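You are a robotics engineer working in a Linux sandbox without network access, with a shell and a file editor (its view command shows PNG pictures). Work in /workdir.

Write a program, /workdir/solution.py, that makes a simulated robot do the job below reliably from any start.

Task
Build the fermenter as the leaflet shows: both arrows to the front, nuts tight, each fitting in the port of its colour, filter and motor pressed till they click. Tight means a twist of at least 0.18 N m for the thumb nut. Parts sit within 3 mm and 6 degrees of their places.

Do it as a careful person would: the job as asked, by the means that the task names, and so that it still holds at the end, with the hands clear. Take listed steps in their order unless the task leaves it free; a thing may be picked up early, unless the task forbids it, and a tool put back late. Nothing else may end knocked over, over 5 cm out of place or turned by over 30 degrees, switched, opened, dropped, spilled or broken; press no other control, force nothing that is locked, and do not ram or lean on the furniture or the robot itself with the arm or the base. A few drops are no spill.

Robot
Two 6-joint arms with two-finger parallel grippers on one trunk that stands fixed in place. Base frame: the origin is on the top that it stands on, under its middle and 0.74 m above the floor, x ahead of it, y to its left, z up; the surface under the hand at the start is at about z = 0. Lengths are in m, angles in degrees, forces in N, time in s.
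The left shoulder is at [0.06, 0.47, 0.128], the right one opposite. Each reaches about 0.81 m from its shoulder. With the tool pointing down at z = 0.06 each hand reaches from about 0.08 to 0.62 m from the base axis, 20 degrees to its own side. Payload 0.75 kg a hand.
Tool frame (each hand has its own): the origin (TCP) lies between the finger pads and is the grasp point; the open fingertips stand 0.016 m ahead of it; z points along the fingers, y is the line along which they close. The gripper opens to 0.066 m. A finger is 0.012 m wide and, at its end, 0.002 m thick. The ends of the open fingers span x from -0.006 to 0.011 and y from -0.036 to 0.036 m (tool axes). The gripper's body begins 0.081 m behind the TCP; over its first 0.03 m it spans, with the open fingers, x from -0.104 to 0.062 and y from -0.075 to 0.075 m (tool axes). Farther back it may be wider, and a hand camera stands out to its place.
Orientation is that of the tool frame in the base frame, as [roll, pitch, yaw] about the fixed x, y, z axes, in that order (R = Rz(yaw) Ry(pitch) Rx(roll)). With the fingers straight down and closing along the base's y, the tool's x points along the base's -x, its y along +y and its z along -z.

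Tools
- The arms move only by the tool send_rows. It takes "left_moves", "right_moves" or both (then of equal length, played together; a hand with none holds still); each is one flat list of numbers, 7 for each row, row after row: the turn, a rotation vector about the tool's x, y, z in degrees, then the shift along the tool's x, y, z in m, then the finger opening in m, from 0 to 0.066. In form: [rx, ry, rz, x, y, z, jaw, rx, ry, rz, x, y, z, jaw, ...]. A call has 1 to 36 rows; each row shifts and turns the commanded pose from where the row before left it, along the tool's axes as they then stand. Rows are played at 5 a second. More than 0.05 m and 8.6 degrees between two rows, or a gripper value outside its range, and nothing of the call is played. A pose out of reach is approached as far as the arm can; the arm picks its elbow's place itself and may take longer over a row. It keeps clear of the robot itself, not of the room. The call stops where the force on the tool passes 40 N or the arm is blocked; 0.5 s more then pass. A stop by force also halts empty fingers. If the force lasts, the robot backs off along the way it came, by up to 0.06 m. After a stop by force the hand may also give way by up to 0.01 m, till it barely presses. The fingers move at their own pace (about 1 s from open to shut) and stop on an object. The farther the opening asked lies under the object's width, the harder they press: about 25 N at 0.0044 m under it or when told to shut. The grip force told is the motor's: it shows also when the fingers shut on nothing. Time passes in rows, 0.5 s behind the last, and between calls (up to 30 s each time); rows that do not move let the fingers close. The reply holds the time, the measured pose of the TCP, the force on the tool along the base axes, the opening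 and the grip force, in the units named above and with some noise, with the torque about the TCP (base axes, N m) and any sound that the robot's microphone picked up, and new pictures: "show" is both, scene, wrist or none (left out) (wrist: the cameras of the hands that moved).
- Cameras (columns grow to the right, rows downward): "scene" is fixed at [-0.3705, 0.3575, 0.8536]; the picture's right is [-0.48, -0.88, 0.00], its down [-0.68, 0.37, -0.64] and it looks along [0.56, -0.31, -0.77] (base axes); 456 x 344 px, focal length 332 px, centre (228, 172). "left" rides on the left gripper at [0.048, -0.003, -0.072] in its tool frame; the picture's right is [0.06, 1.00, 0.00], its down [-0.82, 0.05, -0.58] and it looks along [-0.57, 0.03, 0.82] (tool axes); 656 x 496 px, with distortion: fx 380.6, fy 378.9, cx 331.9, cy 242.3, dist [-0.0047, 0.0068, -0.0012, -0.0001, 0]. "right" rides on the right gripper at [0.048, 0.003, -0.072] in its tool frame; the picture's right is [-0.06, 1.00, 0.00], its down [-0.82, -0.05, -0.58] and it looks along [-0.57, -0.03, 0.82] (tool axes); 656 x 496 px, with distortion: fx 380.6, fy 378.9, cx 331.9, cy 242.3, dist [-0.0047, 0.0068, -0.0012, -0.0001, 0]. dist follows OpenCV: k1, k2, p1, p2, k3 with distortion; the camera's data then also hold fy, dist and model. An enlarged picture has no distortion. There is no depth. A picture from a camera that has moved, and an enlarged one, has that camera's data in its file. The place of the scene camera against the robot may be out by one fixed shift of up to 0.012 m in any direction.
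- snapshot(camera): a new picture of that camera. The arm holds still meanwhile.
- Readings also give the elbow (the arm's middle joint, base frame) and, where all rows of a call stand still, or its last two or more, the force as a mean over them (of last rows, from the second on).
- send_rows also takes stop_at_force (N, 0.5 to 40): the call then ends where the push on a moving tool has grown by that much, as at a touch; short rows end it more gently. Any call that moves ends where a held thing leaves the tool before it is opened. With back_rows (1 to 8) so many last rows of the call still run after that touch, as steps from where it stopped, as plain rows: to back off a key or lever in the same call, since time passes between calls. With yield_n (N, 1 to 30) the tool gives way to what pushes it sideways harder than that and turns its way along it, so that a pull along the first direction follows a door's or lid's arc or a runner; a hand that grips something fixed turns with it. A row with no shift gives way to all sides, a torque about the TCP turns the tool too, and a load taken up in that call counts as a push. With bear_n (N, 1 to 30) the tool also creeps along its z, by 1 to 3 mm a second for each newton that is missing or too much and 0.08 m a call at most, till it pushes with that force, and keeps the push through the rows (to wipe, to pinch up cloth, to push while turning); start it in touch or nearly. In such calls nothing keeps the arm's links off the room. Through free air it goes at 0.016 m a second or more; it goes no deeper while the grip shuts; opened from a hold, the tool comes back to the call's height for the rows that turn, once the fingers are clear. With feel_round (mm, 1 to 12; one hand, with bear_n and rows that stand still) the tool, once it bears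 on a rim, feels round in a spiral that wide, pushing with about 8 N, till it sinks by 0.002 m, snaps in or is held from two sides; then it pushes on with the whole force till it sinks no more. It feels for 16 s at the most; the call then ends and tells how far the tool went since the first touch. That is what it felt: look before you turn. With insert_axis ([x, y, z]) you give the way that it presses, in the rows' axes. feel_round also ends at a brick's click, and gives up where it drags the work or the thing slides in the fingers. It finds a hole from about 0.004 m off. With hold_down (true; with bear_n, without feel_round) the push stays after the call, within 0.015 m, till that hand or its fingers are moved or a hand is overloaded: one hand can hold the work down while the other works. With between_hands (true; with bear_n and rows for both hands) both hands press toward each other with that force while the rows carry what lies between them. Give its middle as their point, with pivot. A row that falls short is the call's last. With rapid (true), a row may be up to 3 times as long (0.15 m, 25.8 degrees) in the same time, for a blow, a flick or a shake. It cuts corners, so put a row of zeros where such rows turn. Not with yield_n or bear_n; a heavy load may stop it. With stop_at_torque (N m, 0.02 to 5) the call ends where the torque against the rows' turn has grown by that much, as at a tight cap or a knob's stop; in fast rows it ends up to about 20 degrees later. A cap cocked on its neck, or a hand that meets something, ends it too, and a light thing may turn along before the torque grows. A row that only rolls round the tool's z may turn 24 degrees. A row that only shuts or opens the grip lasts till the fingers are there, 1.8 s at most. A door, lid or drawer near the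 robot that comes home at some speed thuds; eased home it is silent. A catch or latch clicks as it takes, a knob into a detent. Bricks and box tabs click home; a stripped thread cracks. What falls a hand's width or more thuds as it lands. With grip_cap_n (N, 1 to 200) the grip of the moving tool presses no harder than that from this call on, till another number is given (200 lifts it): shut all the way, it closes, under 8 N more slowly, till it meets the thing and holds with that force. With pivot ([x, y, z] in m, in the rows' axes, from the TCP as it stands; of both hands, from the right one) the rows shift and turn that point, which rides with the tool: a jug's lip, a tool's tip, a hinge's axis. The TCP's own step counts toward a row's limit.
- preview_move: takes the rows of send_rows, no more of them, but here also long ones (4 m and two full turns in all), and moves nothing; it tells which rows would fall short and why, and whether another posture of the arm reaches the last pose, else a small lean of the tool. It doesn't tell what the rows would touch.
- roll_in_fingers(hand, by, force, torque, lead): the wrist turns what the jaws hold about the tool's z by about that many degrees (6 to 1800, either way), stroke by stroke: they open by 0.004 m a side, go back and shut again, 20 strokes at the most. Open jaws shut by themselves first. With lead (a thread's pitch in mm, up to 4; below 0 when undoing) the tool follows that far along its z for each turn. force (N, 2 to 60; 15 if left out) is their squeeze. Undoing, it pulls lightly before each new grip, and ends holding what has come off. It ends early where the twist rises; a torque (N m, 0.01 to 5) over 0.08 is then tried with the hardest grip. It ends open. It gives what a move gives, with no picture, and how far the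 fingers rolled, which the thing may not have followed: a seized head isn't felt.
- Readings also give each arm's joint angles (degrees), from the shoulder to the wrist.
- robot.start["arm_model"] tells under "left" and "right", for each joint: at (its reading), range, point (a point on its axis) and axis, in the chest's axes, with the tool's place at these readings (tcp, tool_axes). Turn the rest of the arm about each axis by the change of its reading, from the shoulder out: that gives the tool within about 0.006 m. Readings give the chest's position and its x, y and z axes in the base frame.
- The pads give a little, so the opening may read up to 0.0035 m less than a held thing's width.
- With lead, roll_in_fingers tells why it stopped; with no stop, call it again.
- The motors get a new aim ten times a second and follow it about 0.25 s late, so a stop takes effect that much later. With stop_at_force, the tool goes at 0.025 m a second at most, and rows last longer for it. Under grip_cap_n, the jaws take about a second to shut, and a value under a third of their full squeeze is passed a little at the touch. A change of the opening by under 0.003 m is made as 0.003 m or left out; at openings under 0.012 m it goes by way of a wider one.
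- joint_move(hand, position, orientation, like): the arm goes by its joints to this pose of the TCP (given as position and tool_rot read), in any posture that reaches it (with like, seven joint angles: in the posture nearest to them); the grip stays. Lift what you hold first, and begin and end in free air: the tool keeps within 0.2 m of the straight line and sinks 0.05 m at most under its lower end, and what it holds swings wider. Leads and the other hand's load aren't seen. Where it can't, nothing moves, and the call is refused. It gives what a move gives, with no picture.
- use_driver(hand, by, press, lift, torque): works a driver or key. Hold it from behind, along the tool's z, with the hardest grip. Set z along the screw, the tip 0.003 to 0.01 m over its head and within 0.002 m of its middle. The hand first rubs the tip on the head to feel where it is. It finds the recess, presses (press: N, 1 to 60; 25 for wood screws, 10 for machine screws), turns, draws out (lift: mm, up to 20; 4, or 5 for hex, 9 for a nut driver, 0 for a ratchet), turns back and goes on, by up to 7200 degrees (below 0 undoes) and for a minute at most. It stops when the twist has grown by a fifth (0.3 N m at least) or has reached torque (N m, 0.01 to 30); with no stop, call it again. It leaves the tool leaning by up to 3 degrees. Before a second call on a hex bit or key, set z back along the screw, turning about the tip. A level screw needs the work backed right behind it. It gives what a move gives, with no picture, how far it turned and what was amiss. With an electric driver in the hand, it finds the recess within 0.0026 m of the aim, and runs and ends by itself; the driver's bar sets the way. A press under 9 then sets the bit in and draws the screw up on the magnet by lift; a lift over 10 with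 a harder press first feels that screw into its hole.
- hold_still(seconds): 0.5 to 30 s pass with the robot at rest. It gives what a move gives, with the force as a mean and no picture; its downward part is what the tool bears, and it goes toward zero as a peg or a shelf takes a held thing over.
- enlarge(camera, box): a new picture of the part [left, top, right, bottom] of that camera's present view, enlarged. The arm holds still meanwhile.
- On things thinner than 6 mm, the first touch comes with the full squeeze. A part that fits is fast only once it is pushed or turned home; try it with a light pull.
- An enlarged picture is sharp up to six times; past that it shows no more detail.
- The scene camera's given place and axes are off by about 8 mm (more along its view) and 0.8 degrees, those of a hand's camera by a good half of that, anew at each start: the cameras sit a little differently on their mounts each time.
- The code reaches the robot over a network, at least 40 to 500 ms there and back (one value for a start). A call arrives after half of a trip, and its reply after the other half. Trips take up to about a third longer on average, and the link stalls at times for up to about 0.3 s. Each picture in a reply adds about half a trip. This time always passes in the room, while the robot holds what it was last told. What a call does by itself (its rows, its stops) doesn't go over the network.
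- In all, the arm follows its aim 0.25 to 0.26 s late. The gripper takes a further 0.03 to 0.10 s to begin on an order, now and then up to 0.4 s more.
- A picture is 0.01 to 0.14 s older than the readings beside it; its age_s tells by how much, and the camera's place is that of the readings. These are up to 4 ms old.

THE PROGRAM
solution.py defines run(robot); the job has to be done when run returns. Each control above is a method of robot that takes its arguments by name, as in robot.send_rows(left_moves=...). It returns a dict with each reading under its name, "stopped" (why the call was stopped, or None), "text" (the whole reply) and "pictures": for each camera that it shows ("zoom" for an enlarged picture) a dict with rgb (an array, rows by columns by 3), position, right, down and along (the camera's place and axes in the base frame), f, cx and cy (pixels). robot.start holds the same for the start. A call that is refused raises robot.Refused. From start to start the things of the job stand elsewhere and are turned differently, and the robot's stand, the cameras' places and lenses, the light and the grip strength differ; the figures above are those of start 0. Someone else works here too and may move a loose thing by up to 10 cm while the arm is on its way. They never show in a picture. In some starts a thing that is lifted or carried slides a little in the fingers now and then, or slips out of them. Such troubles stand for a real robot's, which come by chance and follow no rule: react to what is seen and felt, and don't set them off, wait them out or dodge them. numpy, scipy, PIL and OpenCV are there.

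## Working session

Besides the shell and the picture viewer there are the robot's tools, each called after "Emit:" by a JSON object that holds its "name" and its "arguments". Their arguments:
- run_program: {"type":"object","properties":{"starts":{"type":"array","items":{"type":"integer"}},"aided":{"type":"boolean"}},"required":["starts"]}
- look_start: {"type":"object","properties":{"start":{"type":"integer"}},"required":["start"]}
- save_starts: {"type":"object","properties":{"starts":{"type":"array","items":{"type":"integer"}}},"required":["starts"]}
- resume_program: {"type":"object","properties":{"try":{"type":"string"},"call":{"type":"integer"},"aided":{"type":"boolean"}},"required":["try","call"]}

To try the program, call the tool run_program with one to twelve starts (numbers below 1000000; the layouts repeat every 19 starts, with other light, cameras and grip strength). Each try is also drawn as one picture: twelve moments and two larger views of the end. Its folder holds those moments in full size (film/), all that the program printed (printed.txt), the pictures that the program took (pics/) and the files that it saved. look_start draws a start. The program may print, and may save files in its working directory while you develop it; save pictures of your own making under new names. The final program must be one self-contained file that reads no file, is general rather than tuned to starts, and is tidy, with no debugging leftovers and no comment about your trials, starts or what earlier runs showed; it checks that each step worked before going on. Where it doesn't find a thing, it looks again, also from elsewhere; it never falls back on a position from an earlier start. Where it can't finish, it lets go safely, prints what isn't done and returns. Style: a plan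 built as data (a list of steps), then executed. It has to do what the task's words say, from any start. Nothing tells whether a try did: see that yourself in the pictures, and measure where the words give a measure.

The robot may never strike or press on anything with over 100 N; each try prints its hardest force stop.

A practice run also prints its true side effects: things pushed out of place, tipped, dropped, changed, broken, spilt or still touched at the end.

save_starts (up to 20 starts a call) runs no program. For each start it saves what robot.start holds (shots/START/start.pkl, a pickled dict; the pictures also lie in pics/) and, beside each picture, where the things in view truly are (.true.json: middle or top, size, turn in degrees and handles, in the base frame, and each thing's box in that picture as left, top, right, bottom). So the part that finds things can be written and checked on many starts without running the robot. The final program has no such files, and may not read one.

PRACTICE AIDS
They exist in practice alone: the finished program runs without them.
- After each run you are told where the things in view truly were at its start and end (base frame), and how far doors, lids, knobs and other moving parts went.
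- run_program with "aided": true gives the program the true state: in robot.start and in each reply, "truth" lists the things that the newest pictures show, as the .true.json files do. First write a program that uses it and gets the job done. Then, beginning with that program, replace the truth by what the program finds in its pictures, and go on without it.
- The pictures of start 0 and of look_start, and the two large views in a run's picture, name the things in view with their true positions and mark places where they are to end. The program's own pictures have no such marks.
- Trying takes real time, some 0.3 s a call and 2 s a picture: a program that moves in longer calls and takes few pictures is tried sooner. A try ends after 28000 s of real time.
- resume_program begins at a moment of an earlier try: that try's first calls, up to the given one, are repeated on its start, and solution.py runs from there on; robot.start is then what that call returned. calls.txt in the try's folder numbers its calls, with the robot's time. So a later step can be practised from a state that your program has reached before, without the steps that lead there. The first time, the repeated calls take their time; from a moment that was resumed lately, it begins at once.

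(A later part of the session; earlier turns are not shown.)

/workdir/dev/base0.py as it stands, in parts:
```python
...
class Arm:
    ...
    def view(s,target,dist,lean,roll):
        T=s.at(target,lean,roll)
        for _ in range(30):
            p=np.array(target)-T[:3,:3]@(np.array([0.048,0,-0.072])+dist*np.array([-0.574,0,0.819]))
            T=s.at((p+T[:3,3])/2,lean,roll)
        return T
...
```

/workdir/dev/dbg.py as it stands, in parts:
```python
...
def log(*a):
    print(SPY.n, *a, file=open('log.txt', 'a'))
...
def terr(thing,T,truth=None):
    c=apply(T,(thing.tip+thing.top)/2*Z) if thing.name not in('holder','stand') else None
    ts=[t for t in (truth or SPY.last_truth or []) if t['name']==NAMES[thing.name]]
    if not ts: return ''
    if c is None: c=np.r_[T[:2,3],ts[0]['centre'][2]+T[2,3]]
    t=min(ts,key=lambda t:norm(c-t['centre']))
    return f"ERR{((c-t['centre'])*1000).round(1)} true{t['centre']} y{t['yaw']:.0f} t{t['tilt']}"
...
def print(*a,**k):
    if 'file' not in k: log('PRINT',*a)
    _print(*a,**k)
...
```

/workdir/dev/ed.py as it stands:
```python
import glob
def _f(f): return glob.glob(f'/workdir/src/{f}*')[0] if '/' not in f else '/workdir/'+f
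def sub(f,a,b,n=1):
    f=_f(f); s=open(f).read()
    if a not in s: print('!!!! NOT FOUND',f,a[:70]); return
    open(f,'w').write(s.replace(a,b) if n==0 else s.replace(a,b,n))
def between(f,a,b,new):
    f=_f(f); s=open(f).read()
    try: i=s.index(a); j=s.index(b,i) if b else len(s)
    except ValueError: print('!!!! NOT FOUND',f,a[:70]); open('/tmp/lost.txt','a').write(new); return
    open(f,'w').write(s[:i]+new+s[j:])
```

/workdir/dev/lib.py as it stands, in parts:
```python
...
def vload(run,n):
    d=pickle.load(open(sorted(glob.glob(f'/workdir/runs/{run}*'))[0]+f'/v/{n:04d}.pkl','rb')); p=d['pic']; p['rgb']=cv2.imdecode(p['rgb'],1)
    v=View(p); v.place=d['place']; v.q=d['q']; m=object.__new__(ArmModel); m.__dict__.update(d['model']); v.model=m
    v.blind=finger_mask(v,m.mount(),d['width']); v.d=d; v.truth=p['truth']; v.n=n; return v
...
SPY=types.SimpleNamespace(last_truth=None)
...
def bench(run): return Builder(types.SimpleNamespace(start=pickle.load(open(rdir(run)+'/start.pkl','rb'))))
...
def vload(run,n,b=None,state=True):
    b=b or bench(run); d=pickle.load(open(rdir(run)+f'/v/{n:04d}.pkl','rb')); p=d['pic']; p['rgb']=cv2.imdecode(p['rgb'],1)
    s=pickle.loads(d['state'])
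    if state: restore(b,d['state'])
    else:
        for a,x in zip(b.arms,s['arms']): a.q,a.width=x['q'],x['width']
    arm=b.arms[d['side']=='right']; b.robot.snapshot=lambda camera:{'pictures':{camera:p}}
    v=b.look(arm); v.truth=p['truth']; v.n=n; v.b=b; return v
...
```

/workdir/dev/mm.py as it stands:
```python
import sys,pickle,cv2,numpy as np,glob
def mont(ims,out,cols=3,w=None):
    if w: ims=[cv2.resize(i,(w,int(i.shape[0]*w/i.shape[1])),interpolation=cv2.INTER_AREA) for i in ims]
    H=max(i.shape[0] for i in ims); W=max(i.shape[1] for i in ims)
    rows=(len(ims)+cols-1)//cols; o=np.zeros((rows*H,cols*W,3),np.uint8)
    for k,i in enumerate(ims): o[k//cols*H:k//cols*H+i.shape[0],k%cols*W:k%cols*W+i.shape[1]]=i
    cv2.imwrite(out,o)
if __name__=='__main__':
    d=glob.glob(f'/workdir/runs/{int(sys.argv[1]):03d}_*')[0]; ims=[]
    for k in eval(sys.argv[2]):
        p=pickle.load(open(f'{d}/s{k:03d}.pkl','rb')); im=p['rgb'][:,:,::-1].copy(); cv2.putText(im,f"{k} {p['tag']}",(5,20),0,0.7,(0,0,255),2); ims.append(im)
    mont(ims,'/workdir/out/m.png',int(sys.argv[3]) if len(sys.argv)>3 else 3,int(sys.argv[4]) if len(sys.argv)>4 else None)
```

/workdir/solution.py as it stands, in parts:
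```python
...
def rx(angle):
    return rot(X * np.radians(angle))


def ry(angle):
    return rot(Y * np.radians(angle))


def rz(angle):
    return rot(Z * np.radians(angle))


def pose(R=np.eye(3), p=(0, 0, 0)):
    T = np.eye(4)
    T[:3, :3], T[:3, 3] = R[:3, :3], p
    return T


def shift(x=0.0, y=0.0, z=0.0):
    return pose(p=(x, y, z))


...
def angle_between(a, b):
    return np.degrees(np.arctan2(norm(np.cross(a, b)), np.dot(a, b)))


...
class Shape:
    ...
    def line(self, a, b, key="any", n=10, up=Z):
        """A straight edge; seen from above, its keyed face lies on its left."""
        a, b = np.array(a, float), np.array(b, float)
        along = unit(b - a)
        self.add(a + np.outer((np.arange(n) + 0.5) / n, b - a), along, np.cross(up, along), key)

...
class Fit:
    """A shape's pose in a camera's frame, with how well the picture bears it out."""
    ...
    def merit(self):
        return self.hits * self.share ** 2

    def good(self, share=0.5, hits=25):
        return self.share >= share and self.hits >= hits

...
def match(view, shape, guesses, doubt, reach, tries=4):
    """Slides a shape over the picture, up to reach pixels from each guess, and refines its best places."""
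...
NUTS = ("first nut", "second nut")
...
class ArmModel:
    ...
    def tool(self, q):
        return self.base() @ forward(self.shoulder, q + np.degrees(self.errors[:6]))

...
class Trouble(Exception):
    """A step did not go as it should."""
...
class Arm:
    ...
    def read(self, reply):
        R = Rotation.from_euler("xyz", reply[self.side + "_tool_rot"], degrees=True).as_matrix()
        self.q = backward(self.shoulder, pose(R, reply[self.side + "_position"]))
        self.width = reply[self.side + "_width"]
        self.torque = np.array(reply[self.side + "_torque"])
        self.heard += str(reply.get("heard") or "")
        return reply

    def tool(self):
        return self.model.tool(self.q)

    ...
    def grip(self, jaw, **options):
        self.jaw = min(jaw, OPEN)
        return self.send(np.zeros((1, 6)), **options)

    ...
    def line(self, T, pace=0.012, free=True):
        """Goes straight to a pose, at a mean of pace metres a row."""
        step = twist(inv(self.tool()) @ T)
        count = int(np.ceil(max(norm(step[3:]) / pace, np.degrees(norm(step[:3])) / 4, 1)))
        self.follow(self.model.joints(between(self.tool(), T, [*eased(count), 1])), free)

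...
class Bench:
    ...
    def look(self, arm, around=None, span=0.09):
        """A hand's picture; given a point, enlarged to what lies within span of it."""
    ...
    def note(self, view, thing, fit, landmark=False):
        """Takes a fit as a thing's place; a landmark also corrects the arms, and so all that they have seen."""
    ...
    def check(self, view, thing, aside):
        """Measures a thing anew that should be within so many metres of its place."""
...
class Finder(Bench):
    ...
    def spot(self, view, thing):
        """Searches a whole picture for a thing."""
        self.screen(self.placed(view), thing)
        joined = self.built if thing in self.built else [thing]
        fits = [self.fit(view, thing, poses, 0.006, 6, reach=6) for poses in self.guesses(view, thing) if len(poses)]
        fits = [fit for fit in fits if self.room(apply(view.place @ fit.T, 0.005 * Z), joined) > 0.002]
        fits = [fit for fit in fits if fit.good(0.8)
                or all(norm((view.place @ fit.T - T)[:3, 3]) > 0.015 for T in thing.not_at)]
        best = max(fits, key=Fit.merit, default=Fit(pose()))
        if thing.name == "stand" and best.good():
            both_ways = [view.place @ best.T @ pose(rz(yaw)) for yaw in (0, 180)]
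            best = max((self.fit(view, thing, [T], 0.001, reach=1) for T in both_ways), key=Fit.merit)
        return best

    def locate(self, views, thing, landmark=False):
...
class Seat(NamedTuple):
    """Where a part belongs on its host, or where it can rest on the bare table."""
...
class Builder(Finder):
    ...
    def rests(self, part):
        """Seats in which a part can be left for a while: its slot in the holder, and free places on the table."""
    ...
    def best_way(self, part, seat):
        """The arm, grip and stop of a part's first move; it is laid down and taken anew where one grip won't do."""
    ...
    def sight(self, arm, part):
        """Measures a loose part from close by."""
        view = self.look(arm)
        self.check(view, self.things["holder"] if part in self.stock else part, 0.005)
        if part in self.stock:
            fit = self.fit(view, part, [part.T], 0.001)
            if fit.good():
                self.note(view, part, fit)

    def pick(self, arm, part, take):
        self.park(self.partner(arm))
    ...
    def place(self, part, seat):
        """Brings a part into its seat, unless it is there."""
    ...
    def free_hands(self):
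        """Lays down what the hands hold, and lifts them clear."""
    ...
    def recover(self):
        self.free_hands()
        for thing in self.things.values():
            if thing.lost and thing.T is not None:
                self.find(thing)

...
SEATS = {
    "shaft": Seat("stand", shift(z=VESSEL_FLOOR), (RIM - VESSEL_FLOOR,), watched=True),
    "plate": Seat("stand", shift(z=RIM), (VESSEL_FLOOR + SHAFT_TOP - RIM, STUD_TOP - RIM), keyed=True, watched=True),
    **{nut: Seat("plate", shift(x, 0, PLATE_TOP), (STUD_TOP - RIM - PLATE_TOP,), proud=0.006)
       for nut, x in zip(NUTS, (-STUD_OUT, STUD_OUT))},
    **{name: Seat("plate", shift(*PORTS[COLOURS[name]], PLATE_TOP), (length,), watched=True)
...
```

```bash
cd /workdir && python - <<'E'
exec(open('/workdir/dev/ed.py').read())
sub('65','''        if thing.name == "stand" and best.good():
            both_ways = [view.place @ best.T @ pose(rz(yaw)) for yaw in (0, 180)]
            best = max((self.fit(view, thing, [T], 0.001, reach=1) for T in both_ways), key=Fit.merit)
        return best
''','''        if thing.name == "stand" and best.good():
            both_ways = [view.place @ best.T @ pose(rz(yaw)) for yaw in (0, 180)]
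            best = max((self.fit(view, thing, [T], 0.001, reach=1) for T in both_ways), key=Fit.merit)
        return best
''')
sub('70','''        view = self.look(arm)
        self.check(view, self.things["holder"] if part in self.stock else part, 0.005)
''','''        view = self.look(arm)
        if part.name in NUTS:
            fit, over = (self.fit(view, part, [part.T @ T], 0.005) for T in (pose(), pose(ry(180), part.top * Z)))
            if over.good(0.7) and over.merit() > 1.3 * fit.merit():
                self.note(view, part, over)
                raise Trouble(f"the {part.name} lies the other way round")
        self.check(view, self.things["holder"] if part in self.stock else part, 0.005)
''')
E
cat > dev/flip.py <<'E'

STOP=('place','red')
_perform2=perform
def perform(b,skill,name):
    if name=='shaft': return True
    if skill=='place' and name in NUTS:
        nut=b.things[name]; rng=np.random.default_rng(int(abs(b.arms[0].q.sum())*1e4))
        def setup(*a):
            if name==NUTS[0]:
                arm,take,stop=b.best_way(nut,SEATS[name]); b.pick(arm,nut,take)
                arm.line(shift(z=rng.uniform(0.04,0.16))@arm.tool()@pose(ry(rng.uniform(-25,25))@rx(rng.uniform(-25,25))))
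                SPY.send_rows(**{arm.side+'_moves':[0,0,0,0.01,0,0,arm.width+0.02]*3+[0,0,0,-0.01,0,0,arm.width+0.02]*3})
                with suppress(Trouble): arm.grip(0)
            else:
                spot=b.rests(nut)[0].T[:2,3]
                b.place(nut,Seat('',shift(*spot)@nut.attitudes[-1])); b.built.remove(nut); nut.lost=True
            log('PRINT SET UP',name)
        b.setup=setup; _perform2(b,'setup',name)
        try: b.recover()
        except Trouble as e: print(e)
    if skill=='tighten' and b.things[name] not in b.built: return True
    ok=_perform2(b,skill,name)
    if not ok and name in NUTS: print('FAILED',skill,name); b.things[name].lost=False; b.free_hands(); return True
    return ok
E
cat src/*.py dev/dbg.py dev/flip.py > solution.py && python -c "import solution"
cat > dev/n2.py <<'E'
"""right way up against upside down on close looks"""
exec(open('/workdir/dev/lib.py').read())
R=[]
for d in sorted(sum([glob.glob(f'/workdir/runs/{p}*') for p in sys.argv[1].split(',')],[])):
    run=d.split('/')[-1]
    if not os.path.exists(d+'/log.txt'): continue
    b=bench(run); todo={}; phase=0
    for l in open(d+'/log.txt'):
        if ' way ' in l: phase=1
        if ' closed ' in l: phase=0
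        m=re.match(r'(\d+)\s+fit (.) (\w+ nut) ',l)
        if m and phase: todo[int(m[1])]=m[3]
    for n,name in todo.items():
        v=vload(run,n,b); p=b.things[name]
        f,o=(b.fit(v,p,[p.T@T],0.005) for T in (pose(),pose(ry(180),p.top*Z)))
        R.append((o.merit()/max(f.merit(),1),f'{f.hits}/{f.count} {o.hits}/{o.count} {run}#{n} lean{angle_between(p.T[:3,2],Z):.0f} '+terr(p,p.T,v.truth)[-8:]))
print(len(R))
for r in sorted(R,reverse=True)[:14]: print(f'{r[0]:.2f}',r[1])
E
python dev/n2.py 036,037,038,039,042
```

```text
143
3.51 56/101 71/77 037_start62#239 lean90 y-32 t90
2.50 22/77 36/102 037_start58#331 lean43  y48 t90
2.24 44/136 66/167 037_start62#245 lean90 y-32 t90
1.47 23/82 31/106 037_start62#233 lean90 y-32 t90
1.16 31/80 39/105 037_start58#301 lean0  y48 t90
1.14 17/66 22/91 037_start58#323 lean90  y48 t90
0.42 12/78 16/99 037_start62#225 lean0 ] y77 t0
0.32 62/125 49/155 037_start58#277 lean90  y48 t90
0.24 60/83 44/106 037_start61#153 lean90 y107 t90
0.24 62/81 46/106 037_start61#151 lean90 y107 t90
0.23 54/85 38/105 042_start119#95 lean0  y147 t0
0.21 52/83 36/105 042_start138#210 lean0  y147 t0
0.18 52/77 36/104 042_start138#111 lean0 ] y77 t0
0.17 55/85 35/105 042_start119#97 lean0  y147 t0
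```

Emit:
{"name": "run_program", "arguments": {"starts": [0,3,5,7,11,14], "aided": true}}

```text
start 0: the program ran to its end; ended at 1654 s after 710 calls; force stops 0; side effects: none; picture: runs/045_start0/film.png
truly, at the start (base frame, m): stirrer shaft middle [0.391, -0.1, 0.073], turned -80.0 degrees; head plate middle [0.039, 0.275, 0.017], turned -65.0 degrees; acidity probe middle [0.261, -0.352, 0.082], turned -69.0 degrees; oxygen probe middle [0.241, -0.3, 0.082], turned -69.0 degrees; temperature probe middle [0.189, -0.32, 0.084], turned -69.0 degrees; air pipe middle [0.169, -0.269, 0.079], turned -69.0 degrees; condenser middle [0.221, -0.249, 0.131], turned -69.0 degrees; thumb nut middle [0.211, 0.233, 0.009], turned 49.0 degrees; thumb nut middle [0.175, 0.289, 0.009], turned -161.0 degrees; air filter middle [0.209, -0.372, 0.122], turned 111.0 degrees; stirrer motor middle [0.003, -0.227, 0.018], turned 164.0 degrees; probe holder middle [0.215, -0.31, 0.057], turned -69.0 degrees; reagent jar cap middle [0.548, 0.56, 0.098], turned -75.0 degrees; leaflet middle [0.464, 0.237, 0.133], turned -76.0 degrees; reagent jar middle [0.548, 0.56, 0.052], turned -75.0 degrees; fermenter stand middle [0.168, -0.05, 0.079], turned -90.0 degrees
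truly, at the end (base frame, m): stirrer shaft middle [0.391, -0.1, 0.073], turned -80.0 degrees; head plate middle [0.169, -0.05, 0.155], turned -90.0 degrees; acidity probe middle [0.261, -0.352, 0.082], turned -69.0 degrees; oxygen probe middle [0.241, -0.3, 0.082], turned -69.0 degrees; temperature probe middle [0.189, -0.32, 0.084], turned -69.0 degrees; air pipe middle [0.169, -0.269, 0.079], turned -69.0 degrees; condenser middle [0.221, -0.249, 0.131], turned -69.0 degrees; thumb nut middle [0.168, -0.128, 0.154], turned -83.0 degrees; thumb nut middle [0.601, -0.117, 0.009], turned -167.0 degrees; air filter middle [0.209, -0.372, 0.122], turned 111.0 degrees; stirrer motor middle [0.003, -0.227, 0.018], turned 164.0 degrees; fermenter stand middle [0.168, -0.05, 0.079], turned -90.0 degrees; probe holder middle [0.215, -0.31, 0.057], turned -69.0 degrees; leaflet middle [0.465, 0.237, 0.133], turned -76.0 degrees; reagent jar middle [0.548, 0.56, 0.052], turned -75.0 degrees
place first nut: the first nut is not where it was
place first nut: the first nut is nowhere to be seen
place first nut: the first nut is nowhere to be seen
place first nut: the first nut is nowhere to be seen
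place first nut: the first nut is nowhere to be seen
FAILED place first nut
setup second nut: the second nut slipped from the fingers
setup second nut: the second nut slipped from the fingers

start 3: the program ran to its end; ended at 808 s after 389 calls; force stops 0; side effects: none; picture: runs/045_start3/film.png
truly, at the start (base frame, m): stirrer shaft middle [0.319, 0.0, 0.073], turned 88.0 degrees; head plate middle [0.035, 0.268, 0.017], turned 136.0 degrees; acidity probe middle [0.257, -0.327, 0.082], turned -89.0 degrees; oxygen probe middle [0.256, -0.272, 0.082], turned -89.0 degrees; temperature probe middle [0.2, -0.273, 0.084], turned -89.0 degrees; air pipe middle [0.199, -0.218, 0.079], turned -89.0 degrees; condenser middle [0.255, -0.217, 0.131], turned -89.0 degrees; thumb nut middle [0.279, 0.19, 0.009], turned 96.0 degrees; thumb nut middle [0.234, 0.25, 0.009], turned 66.0 degrees; air filter middle [0.201, -0.328, 0.122], turned 91.0 degrees; stirrer motor middle [0.095, -0.195, 0.018], turned 20.0 degrees; probe holder middle [0.228, -0.273, 0.057], turned -89.0 degrees; reagent jar cap middle [0.548, 0.56, 0.098], turned -75.0 degrees; reagent jar middle [0.548, 0.56, 0.052], turned -75.0 degrees; leaflet middle [0.502, 0.177, 0.133], turned -88.0 degrees; fermenter stand middle [0.168, -0.05, 0.079], turned -90.0 degrees
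truly, at the end (base frame, m): stirrer shaft middle [0.319, 0.0, 0.073], turned 88.0 degrees; head plate middle [0.168, -0.049, 0.155], turned -90.0 degrees; acidity probe middle [0.257, -0.327, 0.082], turned -89.0 degrees; oxygen probe middle [0.256, -0.272, 0.082], turned -89.0 degrees; temperature probe middle [0.2, -0.273, 0.084], turned -89.0 degrees; air pipe middle [0.199, -0.218, 0.079], turned -89.0 degrees; condenser middle [0.255, -0.217, 0.131], turned -89.0 degrees; thumb nut middle [0.168, 0.028, 0.154], turned -50.0 degrees; thumb nut middle [0.168, -0.128, 0.155], turned -136.0 degrees; air filter middle [0.201, -0.328, 0.122], turned 91.0 degrees; stirrer motor middle [0.095, -0.195, 0.018], turned 20.0 degrees; fermenter stand middle [0.168, -0.05, 0.079], turned -90.0 degrees; probe holder middle [0.228, -0.273, 0.057], turned -89.0 degrees; reagent jar cap middle [0.548, 0.56, 0.098], turned -75.0 degrees; reagent jar middle [0.548, 0.56, 0.052], turned -75.0 degrees; leaflet middle [0.503, 0.177, 0.133], turned -88.0 degrees
setup second nut: the second nut is not where it was

start 5: the program ran to its end; ended at 1091 s after 450 calls; force stops 0; side effects: none; picture: runs/045_start5/film.png
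truly, at the start (base frame, m): stirrer shaft middle [0.19, 0.284, 0.073], turned -65.0 degrees; head plate middle [0.018, 0.277, 0.017], turned -114.0 degrees; acidity probe middle [0.332, -0.281, 0.082], turned -72.0 degrees; oxygen probe middle [0.314, -0.229, 0.082], turned -72.0 degrees; temperature probe middle [0.261, -0.247, 0.084], turned -72.0 degrees; air pipe middle [0.244, -0.195, 0.079], turned -72.0 degrees; condenser middle [0.297, -0.177, 0.131], turned -72.0 degrees; thumb nut middle [0.184, 0.4, 0.009], turned 147.0 degrees; thumb nut middle [0.24, 0.378, 0.009], turned 77.0 degrees; air filter middle [0.279, -0.299, 0.122], turned 108.0 degrees; stirrer motor middle [0.096, -0.184, 0.018], turned 106.0 degrees; probe holder middle [0.288, -0.238, 0.057], turned -72.0 degrees; fermenter stand middle [0.168, 0.05, 0.079], turned -90.0 degrees; leaflet middle [0.452, 0.331, 0.133], turned -76.0 degrees
truly, at the end (base frame, m): stirrer shaft middle [0.19, 0.284, 0.073], turned -65.0 degrees; head plate middle [0.168, 0.051, 0.155], turned -91.0 degrees; acidity probe middle [0.332, -0.281, 0.082], turned -72.0 degrees; oxygen probe middle [0.314, -0.229, 0.082], turned -72.0 degrees; temperature probe middle [0.261, -0.247, 0.084], turned -72.0 degrees; air pipe middle [0.244, -0.195, 0.079], turned -72.0 degrees; condenser middle [0.297, -0.177, 0.131], turned -72.0 degrees; thumb nut middle [0.168, 0.128, 0.154], turned -72.0 degrees; thumb nut middle [0.168, -0.028, 0.155], turned 143.0 degrees; air filter middle [0.279, -0.299, 0.122], turned 108.0 degrees; stirrer motor middle [0.096, -0.184, 0.018], turned 106.0 degrees; fermenter stand middle [0.168, 0.05, 0.079], turned -90.0 degrees; probe holder middle [0.288, -0.238, 0.057], turned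 -72.0 degrees; leaflet middle [0.452, 0.331, 0.133], turned -76.0 degrees
setup second nut: the second nut is not where it was
setup second nut: the second nut is not where it was

start 7: the program ran to its end; ended at 1719 s after 687 calls; force stops 0; side effects: ferm nut1 on the floor; picture: runs/045_start7/film.png
truly, at the start (base frame, m): stirrer shaft middle [0.327, -0.113, 0.073], turned -101.0 degrees; head plate middle [0.163, 0.149, 0.017], turned 3.0 degrees; acidity probe middle [0.265, -0.37, 0.082], turned -114.0 degrees; oxygen probe middle [0.287, -0.32, 0.082], turned -114.0 degrees; temperature probe middle [0.236, -0.297, 0.084], turned -114.0 degrees; air pipe middle [0.258, -0.247, 0.079], turned -114.0 degrees; condenser middle [0.309, -0.269, 0.131], turned -114.0 degrees; thumb nut middle [0.182, 0.303, 0.009], turned 40.0 degrees; thumb nut middle [0.234, 0.348, 0.009], turned -93.0 degrees; air filter middle [0.213, -0.347, 0.122], turned 66.0 degrees; stirrer motor middle [0.075, -0.282, 0.018], turned -161.0 degrees; probe holder middle [0.261, -0.308, 0.057], turned -114.0 degrees; reagent jar cap middle [0.548, 0.56, 0.098], turned -75.0 degrees; leaflet middle [0.463, 0.222, 0.133], turned -95.0 degrees; reagent jar middle [0.548, 0.56, 0.052], turned -75.0 degrees; fermenter stand middle [0.168, -0.05, 0.079], turned -90.0 degrees
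truly, at the end (base frame, m): stirrer shaft middle [0.327, -0.113, 0.073], turned -101.0 degrees; head plate middle [0.169, -0.05, 0.155], turned -90.0 degrees; temperature probe middle [0.236, -0.297, 0.084], turned -114.0 degrees; thumb nut middle [0.168, -0.128, 0.154], turned 18.0 degrees; air filter middle [0.213, -0.347, 0.122], turned 66.0 degrees; stirrer motor middle [0.075, -0.282, 0.018], turned -161.0 degrees; fermenter stand middle [0.168, -0.05, 0.079], turned -90.0 degrees; probe holder middle [0.261, -0.308, 0.057], turned -114.0 degrees; reagent jar cap middle [0.548, 0.56, 0.098], turned -75.0 degrees; leaflet middle [0.463, 0.222, 0.133], turned -95.0 degrees; reagent jar middle [0.548, 0.56, 0.052], turned -75.0 degrees
place first nut: the first nut is not where it was
place first nut: the first nut is nowhere to be seen
place first nut: the first nut is nowhere to be seen
place first nut: the first nut is nowhere to be seen
place first nut: the first nut is nowhere to be seen
FAILED place first nut

start 11: the program ran to its end; ended at 981 s after 466 calls; force stops 0; side effects: none; picture: runs/045_start11/film.png
truly, at the start (base frame, m): stirrer shaft middle [0.285, 0.144, 0.073], turned -175.0 degrees; head plate middle [0.039, 0.256, 0.017], turned -74.0 degrees; oxygen probe middle [0.317, -0.286, 0.082], turned -119.0 degrees; temperature probe middle [0.268, -0.259, 0.084], turned -119.0 degrees; air pipe middle [0.295, -0.211, 0.079], turned -119.0 degrees; condenser middle [0.344, -0.238, 0.131], turned -119.0 degrees; thumb nut middle [0.162, 0.218, 0.009], turned 85.0 degrees; thumb nut middle [0.332, 0.275, 0.009], turned 95.0 degrees; air filter middle [0.241, -0.307, 0.122], turned 61.0 degrees; stirrer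 motor middle [0.05, -0.288, 0.018], turned -84.0 degrees; probe holder middle [0.293, -0.272, 0.057], turned -119.0 degrees; reagent jar cap middle [0.548, 0.56, 0.098], turned -75.0 degrees; reagent jar middle [0.548, 0.56, 0.052], turned -75.0 degrees; leaflet middle [0.504, 0.219, 0.133], turned -85.0 degrees; fermenter stand middle [0.168, -0.05, 0.079], turned -90.0 degrees; glass slide carton middle [0.548, -0.63, 0.014], turned -83.0 degrees
truly, at the end (base frame, m): stirrer shaft middle [0.285, 0.144, 0.073], turned -175.0 degrees; head plate middle [0.167, -0.051, 0.155], turned -90.0 degrees; oxygen probe middle [0.317, -0.286, 0.082], turned -119.0 degrees; temperature probe middle [0.268, -0.259, 0.084], turned -119.0 degrees; air pipe middle [0.295, -0.211, 0.079], turned -119.0 degrees; condenser middle [0.344, -0.238, 0.131], turned -119.0 degrees; thumb nut middle [0.168, 0.027, 0.154], turned -37.0 degrees; thumb nut middle [0.168, -0.129, 0.155], turned -7.0 degrees; stirrer motor middle [0.05, -0.288, 0.018], turned -84.0 degrees; fermenter stand middle [0.168, -0.051, 0.079], turned -90.0 degrees; probe holder middle [0.293, -0.272, 0.057], turned -119.0 degrees; reagent jar cap middle [0.548, 0.56, 0.098], turned -75.0 degrees; reagent jar middle [0.548, 0.56, 0.052], turned -75.0 degrees; leaflet middle [0.504, 0.219, 0.133], turned -85.0 degrees
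place second nut: the second nut is not where it was

start 14: the program ran to its end; ended at 968 s after 487 calls; force stops 0; side effects: none; picture: runs/045_start14/film.png
truly, at the start (base frame, m): stirrer shaft middle [0.218, 0.132, 0.073], turned 1.0 degrees; head plate middle [0.049, 0.161, 0.017], turned 16.0 degrees; acidity probe middle [0.351, -0.355, 0.082], turned -63.0 degrees; oxygen probe middle [0.326, -0.306, 0.082], turned -63.0 degrees; temperature probe middle [0.276, -0.332, 0.084], turned -63.0 degrees; air pipe middle [0.251, -0.283, 0.079], turned -63.0 degrees; condenser middle [0.301, -0.257, 0.131], turned -63.0 degrees; thumb nut middle [0.038, 0.314, 0.009], turned -43.0 degrees; thumb nut middle [0.27, 0.23, 0.009], turned 177.0 degrees; air filter middle [0.301, -0.381, 0.122], turned 117.0 degrees; stirrer motor middle [0.065, -0.276, 0.018], turned 156.0 degrees; probe holder middle [0.301, -0.319, 0.057], turned -63.0 degrees; reagent jar cap middle [0.548, 0.56, 0.098], turned -75.0 degrees; reagent jar middle [0.548, 0.56, 0.052], turned -75.0 degrees; leaflet middle [0.432, 0.197, 0.133], turned -90.0 degrees; fermenter stand middle [0.168, -0.05, 0.079], turned -90.0 degrees
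truly, at the end (base frame, m): stirrer shaft middle [0.218, 0.132, 0.073], turned 1.0 degrees; head plate middle [0.167, -0.048, 0.155], turned -90.0 degrees; acidity probe middle [0.351, -0.355, 0.082], turned -63.0 degrees; oxygen probe middle [0.326, -0.306, 0.082], turned -63.0 degrees; temperature probe middle [0.276, -0.332, 0.084], turned -63.0 degrees; air pipe middle [0.251, -0.283, 0.079], turned -63.0 degrees; condenser middle [0.301, -0.257, 0.131], turned -63.0 degrees; thumb nut middle [0.169, -0.127, 0.155], turned 96.0 degrees; thumb nut middle [0.168, 0.029, 0.154], turned -105.0 degrees; air filter middle [0.301, -0.381, 0.122], turned 117.0 degrees; stirrer motor middle [0.065, -0.276, 0.018], turned 156.0 degrees; fermenter stand middle [0.168, -0.049, 0.079], turned -90.0 degrees; probe holder middle [0.301, -0.319, 0.057], turned -63.0 degrees; reagent jar cap middle [0.548, 0.56, 0.098], turned -75.0 degrees; leaflet middle [0.433, 0.197, 0.133], turned -90.0 degrees; reagent jar middle [0.548, 0.56, 0.052], turned -75.0 degrees
```

```bash
cd /workdir && for k in 0 7 11; do echo "== $k"; grep -E "STEP|PRINT| way .*nut|locate .*nut.*ERR|lowered|fit l .*nut" runs/045_start$k/log.txt | awk '/setup first/{p=1} p' | grep -v "^[0-9]* *fit.*XX" | sed -E 's/ +/ /g; s/ d \[[^]]*\]//; s/ yaw[-0-9.]+//; s/mark None//; s/ p\[[^]]*\]//' | awk '{ if ($2=="fit") { if ($1==last) {c++} else {c=1}; last=$1; if (c==3) print } else print }' | cut -c1-130 | head -$([ $k = 0 ] && echo 60 || echo 42); done
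```

```text
== 0
71 STEP setup first nut t=177 real=455
71 way first nut ax[ 0. -0.] p left tilt 0 1.4s
74 fit l first nut 61/78 ax[-0. 0.] ERR[-3.7 0.2 -1. ] true[0.175, 0.289, 0.009] y-161 t0
76 fit l first nut 64/78 ax[-0. -0.] ERR[-4.2 0.6 -0.1] true[0.175, 0.289, 0.009] y-161 t0
84 PRINT SET UP first nut
103 locate first nut 103:45/67 ax[-24.7 -51.7]  ERR[ -35.8 -322. 150.5] true[0.211, 0.233, 0.009] y49 t0
103 STEP place first nut t=252 real=570
103 way first nut ax[ 0. -0.] p right tilt -40 1.3s
106 PRINT place first nut: the first nut is not where it was
164 PRINT place first nut: the first nut is nowhere to be seen
220 PRINT place first nut: the first nut is nowhere to be seen
276 PRINT place first nut: the first nut is nowhere to be seen
332 PRINT place first nut: the first nut is nowhere to be seen
332 PRINT FAILED place first nut
332 STEP setup second nut t=904 real=1571
332 way second nut ax[-40.5 -40.5] T left tilt 40 13.5s
334 fit l second nut 72/81 ax[ 0. -0.] ERR[-3.8 -0.2 0.4] true[0.211, 0.233, 0.009] y49 t0
336 fit l second nut 75/83 ax[-0. -0.] ERR[-3.7 -0.4 0.8] true[0.211, 0.233, 0.009] y49 t0
349 lowered True
353 way second nut ax[-57.3 0. ] T left tilt 100 13.3s
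355 fit l second nut 68/96 ax[-40.6 -40.5] ERR[-3.3 -0.2 -0.4] true[0.204, 0.18, 0.013] y135 t90
357 fit l second nut 74/77 ax[-40.6 -40.5] ERR[-3.7 0.1 -0.4] true[0.204, 0.18, 0.013] y135 t90
365 lowered True
369 way second nut ax[0. 0.] T left tilt -140 13.6s
372 fit l second nut 15/27 ax[-57.3 0. ] ERR[-1.4 0.3 0.2] true[0.205, 0.18, 0.013] y90 t90
374 fit l second nut 65/106 ax[-57.3 0.2] ERR[-0.4 0.4 0.4] true[0.205, 0.18, 0.013] y90 t90
388 PRINT setup second nut: the second nut slipped from the fingers
392 locate second nut 392:66/82 ax[-0. 0.]  ERR[-3.4 0.2 -0.4] true[0.224, 0.178, 0.009] y123 t0
392 way second nut ax[-40.5 -40.5] T left tilt 40 13.4s
394 fit l second nut 64/80 ax[-0. -0.] ERR[-3.4 0. 0.3] true[0.224, 0.178, 0.009] y123 t0
396 fit l second nut 76/84 ax[-0. -0.] ERR[-3.5 -0.2 1. ] true[0.224, 0.178, 0.009] y123 t0
406 lowered True
410 way second nut ax[-57.3 0. ] T left tilt 100 13.1s
412 fit l second nut 70/105 ax[-40. -41.] ERR[-4.3 0.1 -0.1] true[0.204, 0.18, 0.013] y-43 t90
414 fit l second nut 73/76 ax[-39.5 -41.5] ERR[-4.1 0.2 -0.1] true[0.204, 0.18, 0.013] y-43 t90
425 lowered True
429 way second nut ax[-57.3 0. ] T left tilt 100 12.9s
431 fit l second nut 66/104 ax[-57.3 -0.1] ERR[-3.8 -0.4 -0.5] true[0.208, 0.18, 0.013] y-90 t90
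433 fit l second nut 71/77 ax[-57.3 0.3] ERR[-4.2 -0.3 -0.5] true[0.208, 0.18, 0.013] y-90 t90
444 lowered True
448 way second nut ax[-57.3 0. ] T left tilt 100 13.2s
450 fit l second nut 58/94 ax[-57.3 0.7] ERR[-3.9 0.3 -0.4] true[0.205, 0.178, 0.013] y-90 t90
452 fit l second nut 74/77 ax[-57.3 0.1] ERR[-3.3 0.1 -0.5] true[0.205, 0.178, 0.013] y-90 t90
458 PRINT setup second nut: the second nut slipped from the fingers
462 locate second nut 462:64/81 ax[-0. 0.]  ERR[-2.7 0.2 -0.4] true[0.22, 0.181, 0.009] y-128 t0
462 way second nut ax[-40.5 -40.5] T left tilt 40 13.5s
464 fit l second nut 71/81 ax[ 0. -0.] ERR[-2.9 -0.1 0.2] true[0.22, 0.181, 0.009] y-128 t0
466 fit l second nut 73/83 ax[-0. -0.] ERR[-3.1 -0.3 0.8] true[0.22, 0.181, 0.009] y-128 t0
476 lowered True
480 way second nut ax[0. 0.] T left tilt -140 12.7s
483 fit l second nut 57/103 ax[-40.5 -40.5] ERR[-1.7 2. -0.1] true[0.205, 0.18, 0.013] y-45 t90
485 fit l second nut 69/105 ax[-40.1 -40.9] ERR[-1.2 2.6 0.3] true[0.205, 0.18, 0.013] y-45 t90
494 lowered True
498 PRINT SET UP second nut
502 locate second nut 502:76/105 ax[-0. 0.]  ERR[-3.6 0.3 -0.4] true[0.205, 0.176, 0.009] y8 t180
502 STEP place second nut t=1315 real=2173
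502 way second nut ax[-40.5 -40.5] T left tilt -140 14.0s
504 fit l second nut 74/106 ax[-0. 0.1] ERR[-3.9 0.4 0.5] true[0.205, 0.176, 0.009] y8 t180
506 fit l second nut 82/105 ax[0. 0.1] ERR[-3.8 -0.2 1.9] true[0.205, 0.176, 0.009] y8 t180
516 lowered True
== 7
96 STEP setup first nut t=233 real=521
96 way first nut ax[ 0. -0.] p left tilt 0 1.4s
99 fit l first nut 63/77 ax[-0. -0.] ERR[ 2.3 3.2 -0.4] true[0.234, 0.348, 0.009] y-93 t0
101 fit l first nut 67/77 ax[ 0. -0.] ERR[ 2. 3.1 -0. ] true[0.234, 0.348, 0.009] y-93 t0
108 PRINT SET UP first nut
127 locate first nut 127:45/67 ax[-25.3 -51.4]  ERR[ 1.3 -389.3 150.4] true[0.182, 0.303, 0.009] y40 t0
127 STEP place first nut t=307 real=628
127 way first nut ax[ 0. -0.] p right tilt -40 1.4s
130 PRINT place first nut: the first nut is not where it was
188 PRINT place first nut: the first nut is nowhere to be seen
244 PRINT place first nut: the first nut is nowhere to be seen
300 PRINT place first nut: the first nut is nowhere to be seen
356 PRINT place first nut: the first nut is nowhere to be seen
356 PRINT FAILED place first nut
356 STEP setup second nut t=1019 real=1654
356 way second nut ax[-40.5 -40.5] T left tilt 40 12.9s
358 fit l second nut 77/81 ax[ 0. -0.] ERR[2.3 2.2 0.1] true[0.182, 0.303, 0.009] y40 t0
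360 fit l second nut 74/83 ax[-0. 0.] ERR[2.4 2.2 0.6] true[0.182, 0.303, 0.009] y40 t0
371 lowered True
375 way second nut ax[40.5 40.5] T left tilt -80 13.4s
378 fit l second nut 53/119 ax[-40.7 -40.4] ERR[ 2.9 3.2 -1.6] true[0.198, 0.179, 0.013] y134 t90
380 fit l second nut 61/100 ax[-41.1 -40. ] ERR[ 3.5 3.6 -1.6] true[0.198, 0.179, 0.013] y134 t90
392 lowered True
396 way second nut ax[40.5 40.5] T left tilt 120 13.0s
399 fit l second nut 81/180 ax[39.3 41.7] ERR[ 3. 2.9 -2.3] true[0.195, 0.177, 0.013] y-44 t90
401 fit l second nut 78/182 ax[39.2 41.8] ERR[ 2.8 2.9 -1.6] true[0.195, 0.177, 0.013] y-44 t90
414 lowered True
418 way second nut ax[0. 0.] T left tilt -140 12.9s
421 fit l second nut 69/105 ax[40.7 40.3] ERR[0.2 0.3 0.5] true[0.193, 0.172, 0.013] y-46 t90
423 fit l second nut 74/104 ax[41.1 39.9] ERR[1. 0.8 0.1] true[0.193, 0.172, 0.013] y-46 t90
433 lowered True
437 PRINT SET UP second nut
441 locate second nut 441:79/105 ax[ 0. -0.]  ERR[ 2.6 2.4 -0.4] true[0.199, 0.177, 0.009] y-164 t180
441 STEP place second nut t=1257 real=2009
441 way second nut ax[-40.5 -40.5] T left tilt -140 14.1s
443 fit l second nut 86/106 ax[-0.1 0.1] ERR[2.8 2. 0.6] true[0.199, 0.177, 0.009] y-164 t180
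445 fit l second nut 83/105 ax[ 0. -0.] ERR[2.8 2. 1.5] true[0.199, 0.177, 0.009] y-164 t180
457 lowered True
461 way second nut ax[ 0. -0.] p right tilt 40 13.9s
482 lowered True
487 STEP tighten second nut t=1394 real=2190
== 11
74 STEP setup first nut t=190 real=467
74 way first nut ax[-0. 0.] p left tilt 0 1.5s
77 fit l first nut 59/76 ax[0. 0.] ERR[ 1.4 0.6 -0.7] true[0.162, 0.218, 0.009] y85 t0
79 fit l first nut 68/78 ax[-0. -0.] ERR[ 1.2 1.2 -0.1] true[0.162, 0.218, 0.009] y85 t0
89 PRINT SET UP first nut
93 locate first nut 93:71/79 ax[-21.6 32.3]  ERR[ 2.4 1.9 -0. ] true[0.256, 0.188, 0.011] y81 t45
93 STEP place first nut t=230 real=523
93 way first nut ax[-0. 0.] p left tilt 20 1.2s
95 fit l first nut 74/84 ax[-21.6 32.3] ERR[1.8 3.8 1.5] true[0.256, 0.188, 0.011] y81 t45
97 fit l first nut 61/90 ax[-21.1 32.6] ERR[1.8 4.1 1.4] true[0.256, 0.188, 0.011] y81 t45
110 lowered True
115 STEP tighten first nut t=275 real=603
208 STEP setup second nut t=446 real=884
208 way second nut ax[ 40.5 -40.5] T left tilt -50 13.9s
210 fit l second nut 72/77 ax[0.1 0.1] ERR[-0.7 1.7 -0.4] true[0.332, 0.275, 0.009] y95 t0
212 fit l second nut 73/76 ax[-0. 0.] ERR[ 0.2 2.3 -0.5] true[0.332, 0.275, 0.009] y95 t0
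225 lowered True
229 way second nut ax[0. 0.] T left tilt -140 15.9s
232 fit l second nut 71/105 ax[ 40.8 -40.2] ERR[-2.3 5.7 1.8] true[0.099, 0.177, 0.013] y44 t90
234 fit l second nut 69/105 ax[ 40.2 -40.8] ERR[-1.2 4.5 0.7] true[0.099, 0.177, 0.013] y44 t90
246 lowered True
250 PRINT SET UP second nut
254 locate second nut 254:84/106 ax[-0. 0.]  ERR[ 0.8 0.8 -0.5] true[0.101, 0.176, 0.009] y72 t180
254 STEP place second nut t=568 real=1081
254 way second nut ax[57.3 0. ] T left tilt -140 14.8s
256 fit l second nut 77/107 ax[-0. 0.1] ERR[1.3 1. 0.7] true[0.101, 0.176, 0.009] y72 t180
258 fit l second nut 76/105 ax[-0. 0.] ERR[1.4 0.8 1.5] true[0.101, 0.176, 0.009] y72 t180
269 lowered True
273 way second nut ax[ 40.5 -40.5] T left tilt -80 17.4s
275 fit l second nut 60/116 ax[57.3 -0.1] ERR[ 0.5 1.1 -1.4] true[0.1, 0.179, 0.013] y90 t90
277 fit l second nut 58/100 ax[57.3 -0.2] ERR[-0.2 1.3 -1.2] true[0.1, 0.179, 0.013] y90 t90
296 lowered True
300 way second nut ax[ 0. -0.] p left tilt -60 14.2s
302 fit l second nut 25/84 ax[ 39.4 -41.6] ERR[7.4 3.2 3. ] true[0.085, 0.193, 0.009] y21 t0
302 PRINT place second nut: the second nut is not where it was
306 locate second nut 306:70/82 ax[ 0. -0.]  ERR[ 1.3 0.3 -0.4] true[0.085, 0.193, 0.009] y21 t0
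306 way second nut ax[ 0. -0.] p right tilt -30 1.4s
326 lowered True
331 STEP tighten second nut t=765 real=1366
```

```bash
cd /workdir && for k in 0 3 5 7 11 14; do echo "== $k"; awk '/SET UP/{p=1} /STEP tighten/{p=0} /FAILED/{p=0} p' runs/045_start$k/log.txt | grep -E " way |locate .*nut.*ERR|lowered|hand|closed|!!" | sed -E 's/ +/ /g; s/ d \[[^]]*\]//; s/ yaw[-0-9.]+//; s/mark None//; s/ p\[[^]]*\]//; s/ before.*//; s/(first|second) nut//' | cut -c1-140; done
```

```text
== 0
103 locate  103:45/67 ax[-24.7 -51.7]  ERR[ -35.8 -322. 150.5] true[0.211, 0.233, 0.009] y49 t0
103 way  ax[ 0. -0.] p right tilt -40 1.3s
502 locate  502:76/105 ax[-0. 0.]  ERR[-3.6 0.3 -0.4] true[0.205, 0.176, 0.009] y8 t180
502 way  ax[-40.5 -40.5] T left tilt -140 14.0s
509 closed 0.024 24.7
512 hand l  57/84 [ 0. -0.4 0. 0.3 -0.9 -0.2] ax [-40.4 -40.7] ERR[-2. 1.9 -0.1] true[0.203, 0.18, 0.047] y-45 t90
516 lowered True
520 way  ax[ 0. -0.] p left tilt -50 14.3s
527 closed 0.0244 24.8
530 hand l  57/57 [ 0. -0.5 -0. -0.1 -0.2 1. ] ax [ 0.2 -0.2] ERR[-3.8 -0.4 -0.8] true[0.167, -0.128, 0.186] y1 t1
541 lowered True
== 3
99 locate  99:67/76 ax[-0. 0.]  ERR[-3.9 4.7 -0.4] true[0.352, 0.162, 0.009] y39 t0
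99 way  ax[ 0. -0.] p left tilt 0 1.5s
110 closed 0.026 31.2
113 hand l  55/59 [ 0. 0.2 -0. -0.5 -0.3 0.4] ax [-0.4 -0. ] ERR[-3.3 3.4 0.4] true[0.168, 0.027, 0.189] y20 t1
121 lowered True
252 locate  252:76/105 ax[ 0. -0.]  ERR[-4.5 3.8 -0.5] true[0.244, 0.197, 0.009] y-163 t180
252 way  ax[-40.5 -40.5] T left tilt -140 17.6s
259 closed 0.0242 30.9
262 hand l  62/82 [-0. 0.2 -0. 0.5 -0.7 -0.2] ax [-40.4 -40.7] ERR[-2.9 4.9 0.7] true[0.244, 0.197, 0.046] y134 t90
266 lowered True
270 way  ax[ 0. -0.] p left tilt -50 14.9s
277 closed 0.0242 30.5
280 hand l  41/97 [-0.1 4. 0.1 2.8 0. -1.6] ax [ 1.1 -4.3] ERR[-4.2 5.9 -0.3] true[0.168, -0.125, 0.185] y-137 t1
285 lowered True
== 5
81 locate  81:56/83 ax[ 0. -0.]  ERR[11.5 0.1 -0.3] true[0.198, 0.413, 0.009] y51 t0
81 way  ax[0. 0.] p left tilt 10 1.1s
93 closed 0.0242 26.7
96 hand l  59/60 [ 0. -0.6 0. -0.5 0.2 1.7] ax [-0.1 0.8] ERR[12.7 -0.3 0.6] true[0.167, 0.127, 0.187] y-2 t0
106 lowered True
267 way  ax[40.5 40.5] T left tilt -140 13.8s
275 closed 0.0242 27.4
278 hand l  60/83 [-0.1 0.9 -0.1 -0.7 0.2 -0.1] ax [40.3 40.7] ERR[ 9.8 -1.3 -0.3] true[0.028, 0.239, 0.046] y-43 t91
281 lowered True
285 way  ax[-0. -0.] p left tilt -50 12.3s
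293 closed 0.0253 27.1
297 hand l  61/61 [ 0.2 -0.3 -0.3 0.1 0.5 0.1] ax [ 0.6 -0.2] ERR[14.2 -0.6 -0.2] true[0.166, -0.027, 0.185] y122 t1
308 lowered False
310 hand l  58/59 [-0.1 -1. 0.1 -0.1 -0. -0. ] ax [-0.4 1. ] ERR[14. -0.2 0.1] true[0.166, -0.027, 0.187] y130 t1
316 lowered False
318 hand l  58/59 [-0.1 0. 0.1 0.1 -0. 0.1] ax [-0.2 0.1] ERR[14.6 -0.5 -0.1] true[0.165, -0.027, 0.188] y130 t0
323 lowered False
325 hand l  59/59 [-0.1 -0. 0.1 -0.2 0.4 -0. ] ax [-0. 0.1] ERR[14.7 -0.9 -0.6] true[0.166, -0.026, 0.189] y130 t0
331 lowered False
333 hand l  58/59 [-0. 0.1 0. -0.1 -0.3 -0.3] ax [0.1 0. ] ERR[14.5 -1.1 0.2] true[0.166, -0.027, 0.186] y131 t0
339 lowered False
341 hand l  59/59 [ 0. -0. -0. 0.3 -0.2 0.2] ax [0.1 0.1] ERR[15.2 -0.7 -0.4] true[0.165, -0.026, 0.187] y130 t0
344 !! blocked [-1.2 -0.8 2. ]
347 lowered True
== 7
127 locate  127:45/67 ax[-25.3 -51.4]  ERR[ 1.3 -389.3 150.4] true[0.182, 0.303, 0.009] y40 t0
127 way  ax[ 0. -0.] p right tilt -40 1.4s
441 locate  441:79/105 ax[ 0. -0.]  ERR[ 2.6 2.4 -0.4] true[0.199, 0.177, 0.009] y-164 t180
441 way  ax[-40.5 -40.5] T left tilt -140 14.1s
450 closed 0.0242 25.3
453 hand l  67/82 [-0. -0.6 -0. 0.3 0.4 -1. ] ax [-40.7 -40.3] ERR[5.1 4.8 0.1] true[0.198, 0.178, 0.049] y135 t90
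457 lowered True
461 way  ax[ 0. -0.] p right tilt 40 13.9s
473 closed 0.0242 24.6
477 hand r  57/67 [ 0.1 0.1 0.1 -0.4 0.4 -0.1] ax [-0.3 -0.6] ERR[5.8 1.3 0.8] true[0.173, -0.129, 0.192] y84 t0
482 lowered True
== 11
93 locate  93:71/79 ax[-21.6 32.3]  ERR[ 2.4 1.9 -0. ] true[0.256, 0.188, 0.011] y81 t45
93 way  ax[-0. 0.] p left tilt 20 1.2s
103 closed 0.0241 30.8
106 hand l  55/65 [ 0.1 -2.5 0. -2.1 -0.7 1. ] ax [1.6 1.9] ERR[1.5 1. 0.5] true[0.165, 0.027, 0.186] y31 t2
110 lowered True
254 locate  254:84/106 ax[-0. 0.]  ERR[ 0.8 0.8 -0.5] true[0.101, 0.176, 0.009] y72 t180
254 way  ax[57.3 0. ] T left tilt -140 14.8s
263 closed 0.0241 30.5
266 hand l  68/84 [-0. 0.5 -0. 0.5 0.4 0.9] ax [57.3 0.6] ERR[-0.7 1.8 0.1] true[0.099, 0.177, 0.047] y90 t90
269 lowered True
273 way  ax[ 40.5 -40.5] T left tilt -80 17.4s
290 closed 0.0241 31.2
293 hand l  43/76 [-0. -1.5 0. -2.1 0.3 2.4] ax [ 40.6 -40.4] ERR[ 1.3 0.1 -3.6] true[0.098, 0.179, 0.045] y45 t90
296 lowered True
300 way  ax[ 0. -0.] p left tilt -60 14.2s
306 locate  306:70/82 ax[ 0. -0.]  ERR[ 1.3 0.3 -0.4] true[0.085, 0.193, 0.009] y21 t0
306 way  ax[ 0. -0.] p right tilt -30 1.4s
318 closed 0.0241 31.6
321 hand r  53/56 [-0. -0.7 0. -1.2 0.5 0.8] ax [-0.6 -1.7] ERR[ 1.7 1.5 -0.2] true[0.17, -0.127, 0.197] y2 t1
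326 lowered True
== 14
91 locate  91:76/80 ax[-0. -0.]  ERR[ 3.6 -0.1 -0.1] true[0.213, 0.556, 0.009] y74 t0
91 way  ax[0. 0.] p left tilt 0 1.2s
99 closed 0.0258 31.8
103 hand l  57/59 [-0. -0.2 0. 0.3 -0.1 1. ] ax [-0.2 0.6] ERR[-0.1 0.5 0.1] true[0.168, 0.026, 0.19] y-36 t1
109 lowered True
231 locate  231:82/106 ax[ 0. -0.]  ERR[ 0.8 -0.1 -0.4] true[0.06, 0.198, 0.009] y-118 t180
231 way  ax[57.3 0. ] T left tilt -140 14.5s
240 closed 0.0241 32.0
244 hand l  63/84 [-0. -0.1 0.1 -0. -0.3 -1.3] ax [57.3 -0.3] ERR[-3.4 0.1 0.3] true[0.06, 0.2, 0.047] y91 t90
247 lowered True
251 way  ax[-0. -0.] p left tilt -50 15.1s
257 closed 0.0241 31.4
260 hand l  57/67 [ 0.1 0.3 -0.1 1. -0.7 1.6] ax [ 0.7 -0.9] ERR[ 0.1 -0.1 0. ] true[0.166, -0.125, 0.183] y88 t1
266 lowered False
268 hand l  61/69 [ 0.1 -0.2 -0.1 -1.4 -0.2 0.2] ax [0. 0.] ERR[ 0.3 -1.5 0.2] true[0.17, -0.126, 0.189] y89 t0
280 lowered False
282 hand l  60/69 [ 0. -0.1 -0. 0.4 -0.1 0.5] ax [ 0. -0.] ERR[ 0.1 -1.2 -0.8] true[0.168, -0.125, 0.185] y89 t0
290 lowered False
292 hand l  62/69 [-0. 0. 0. -0.5 0.1 -0.1] ax [-0.2 0.1] ERR[ 1. -1.6 -0.5] true[0.169, -0.124, 0.189] y89 t0
299 lowered True
```

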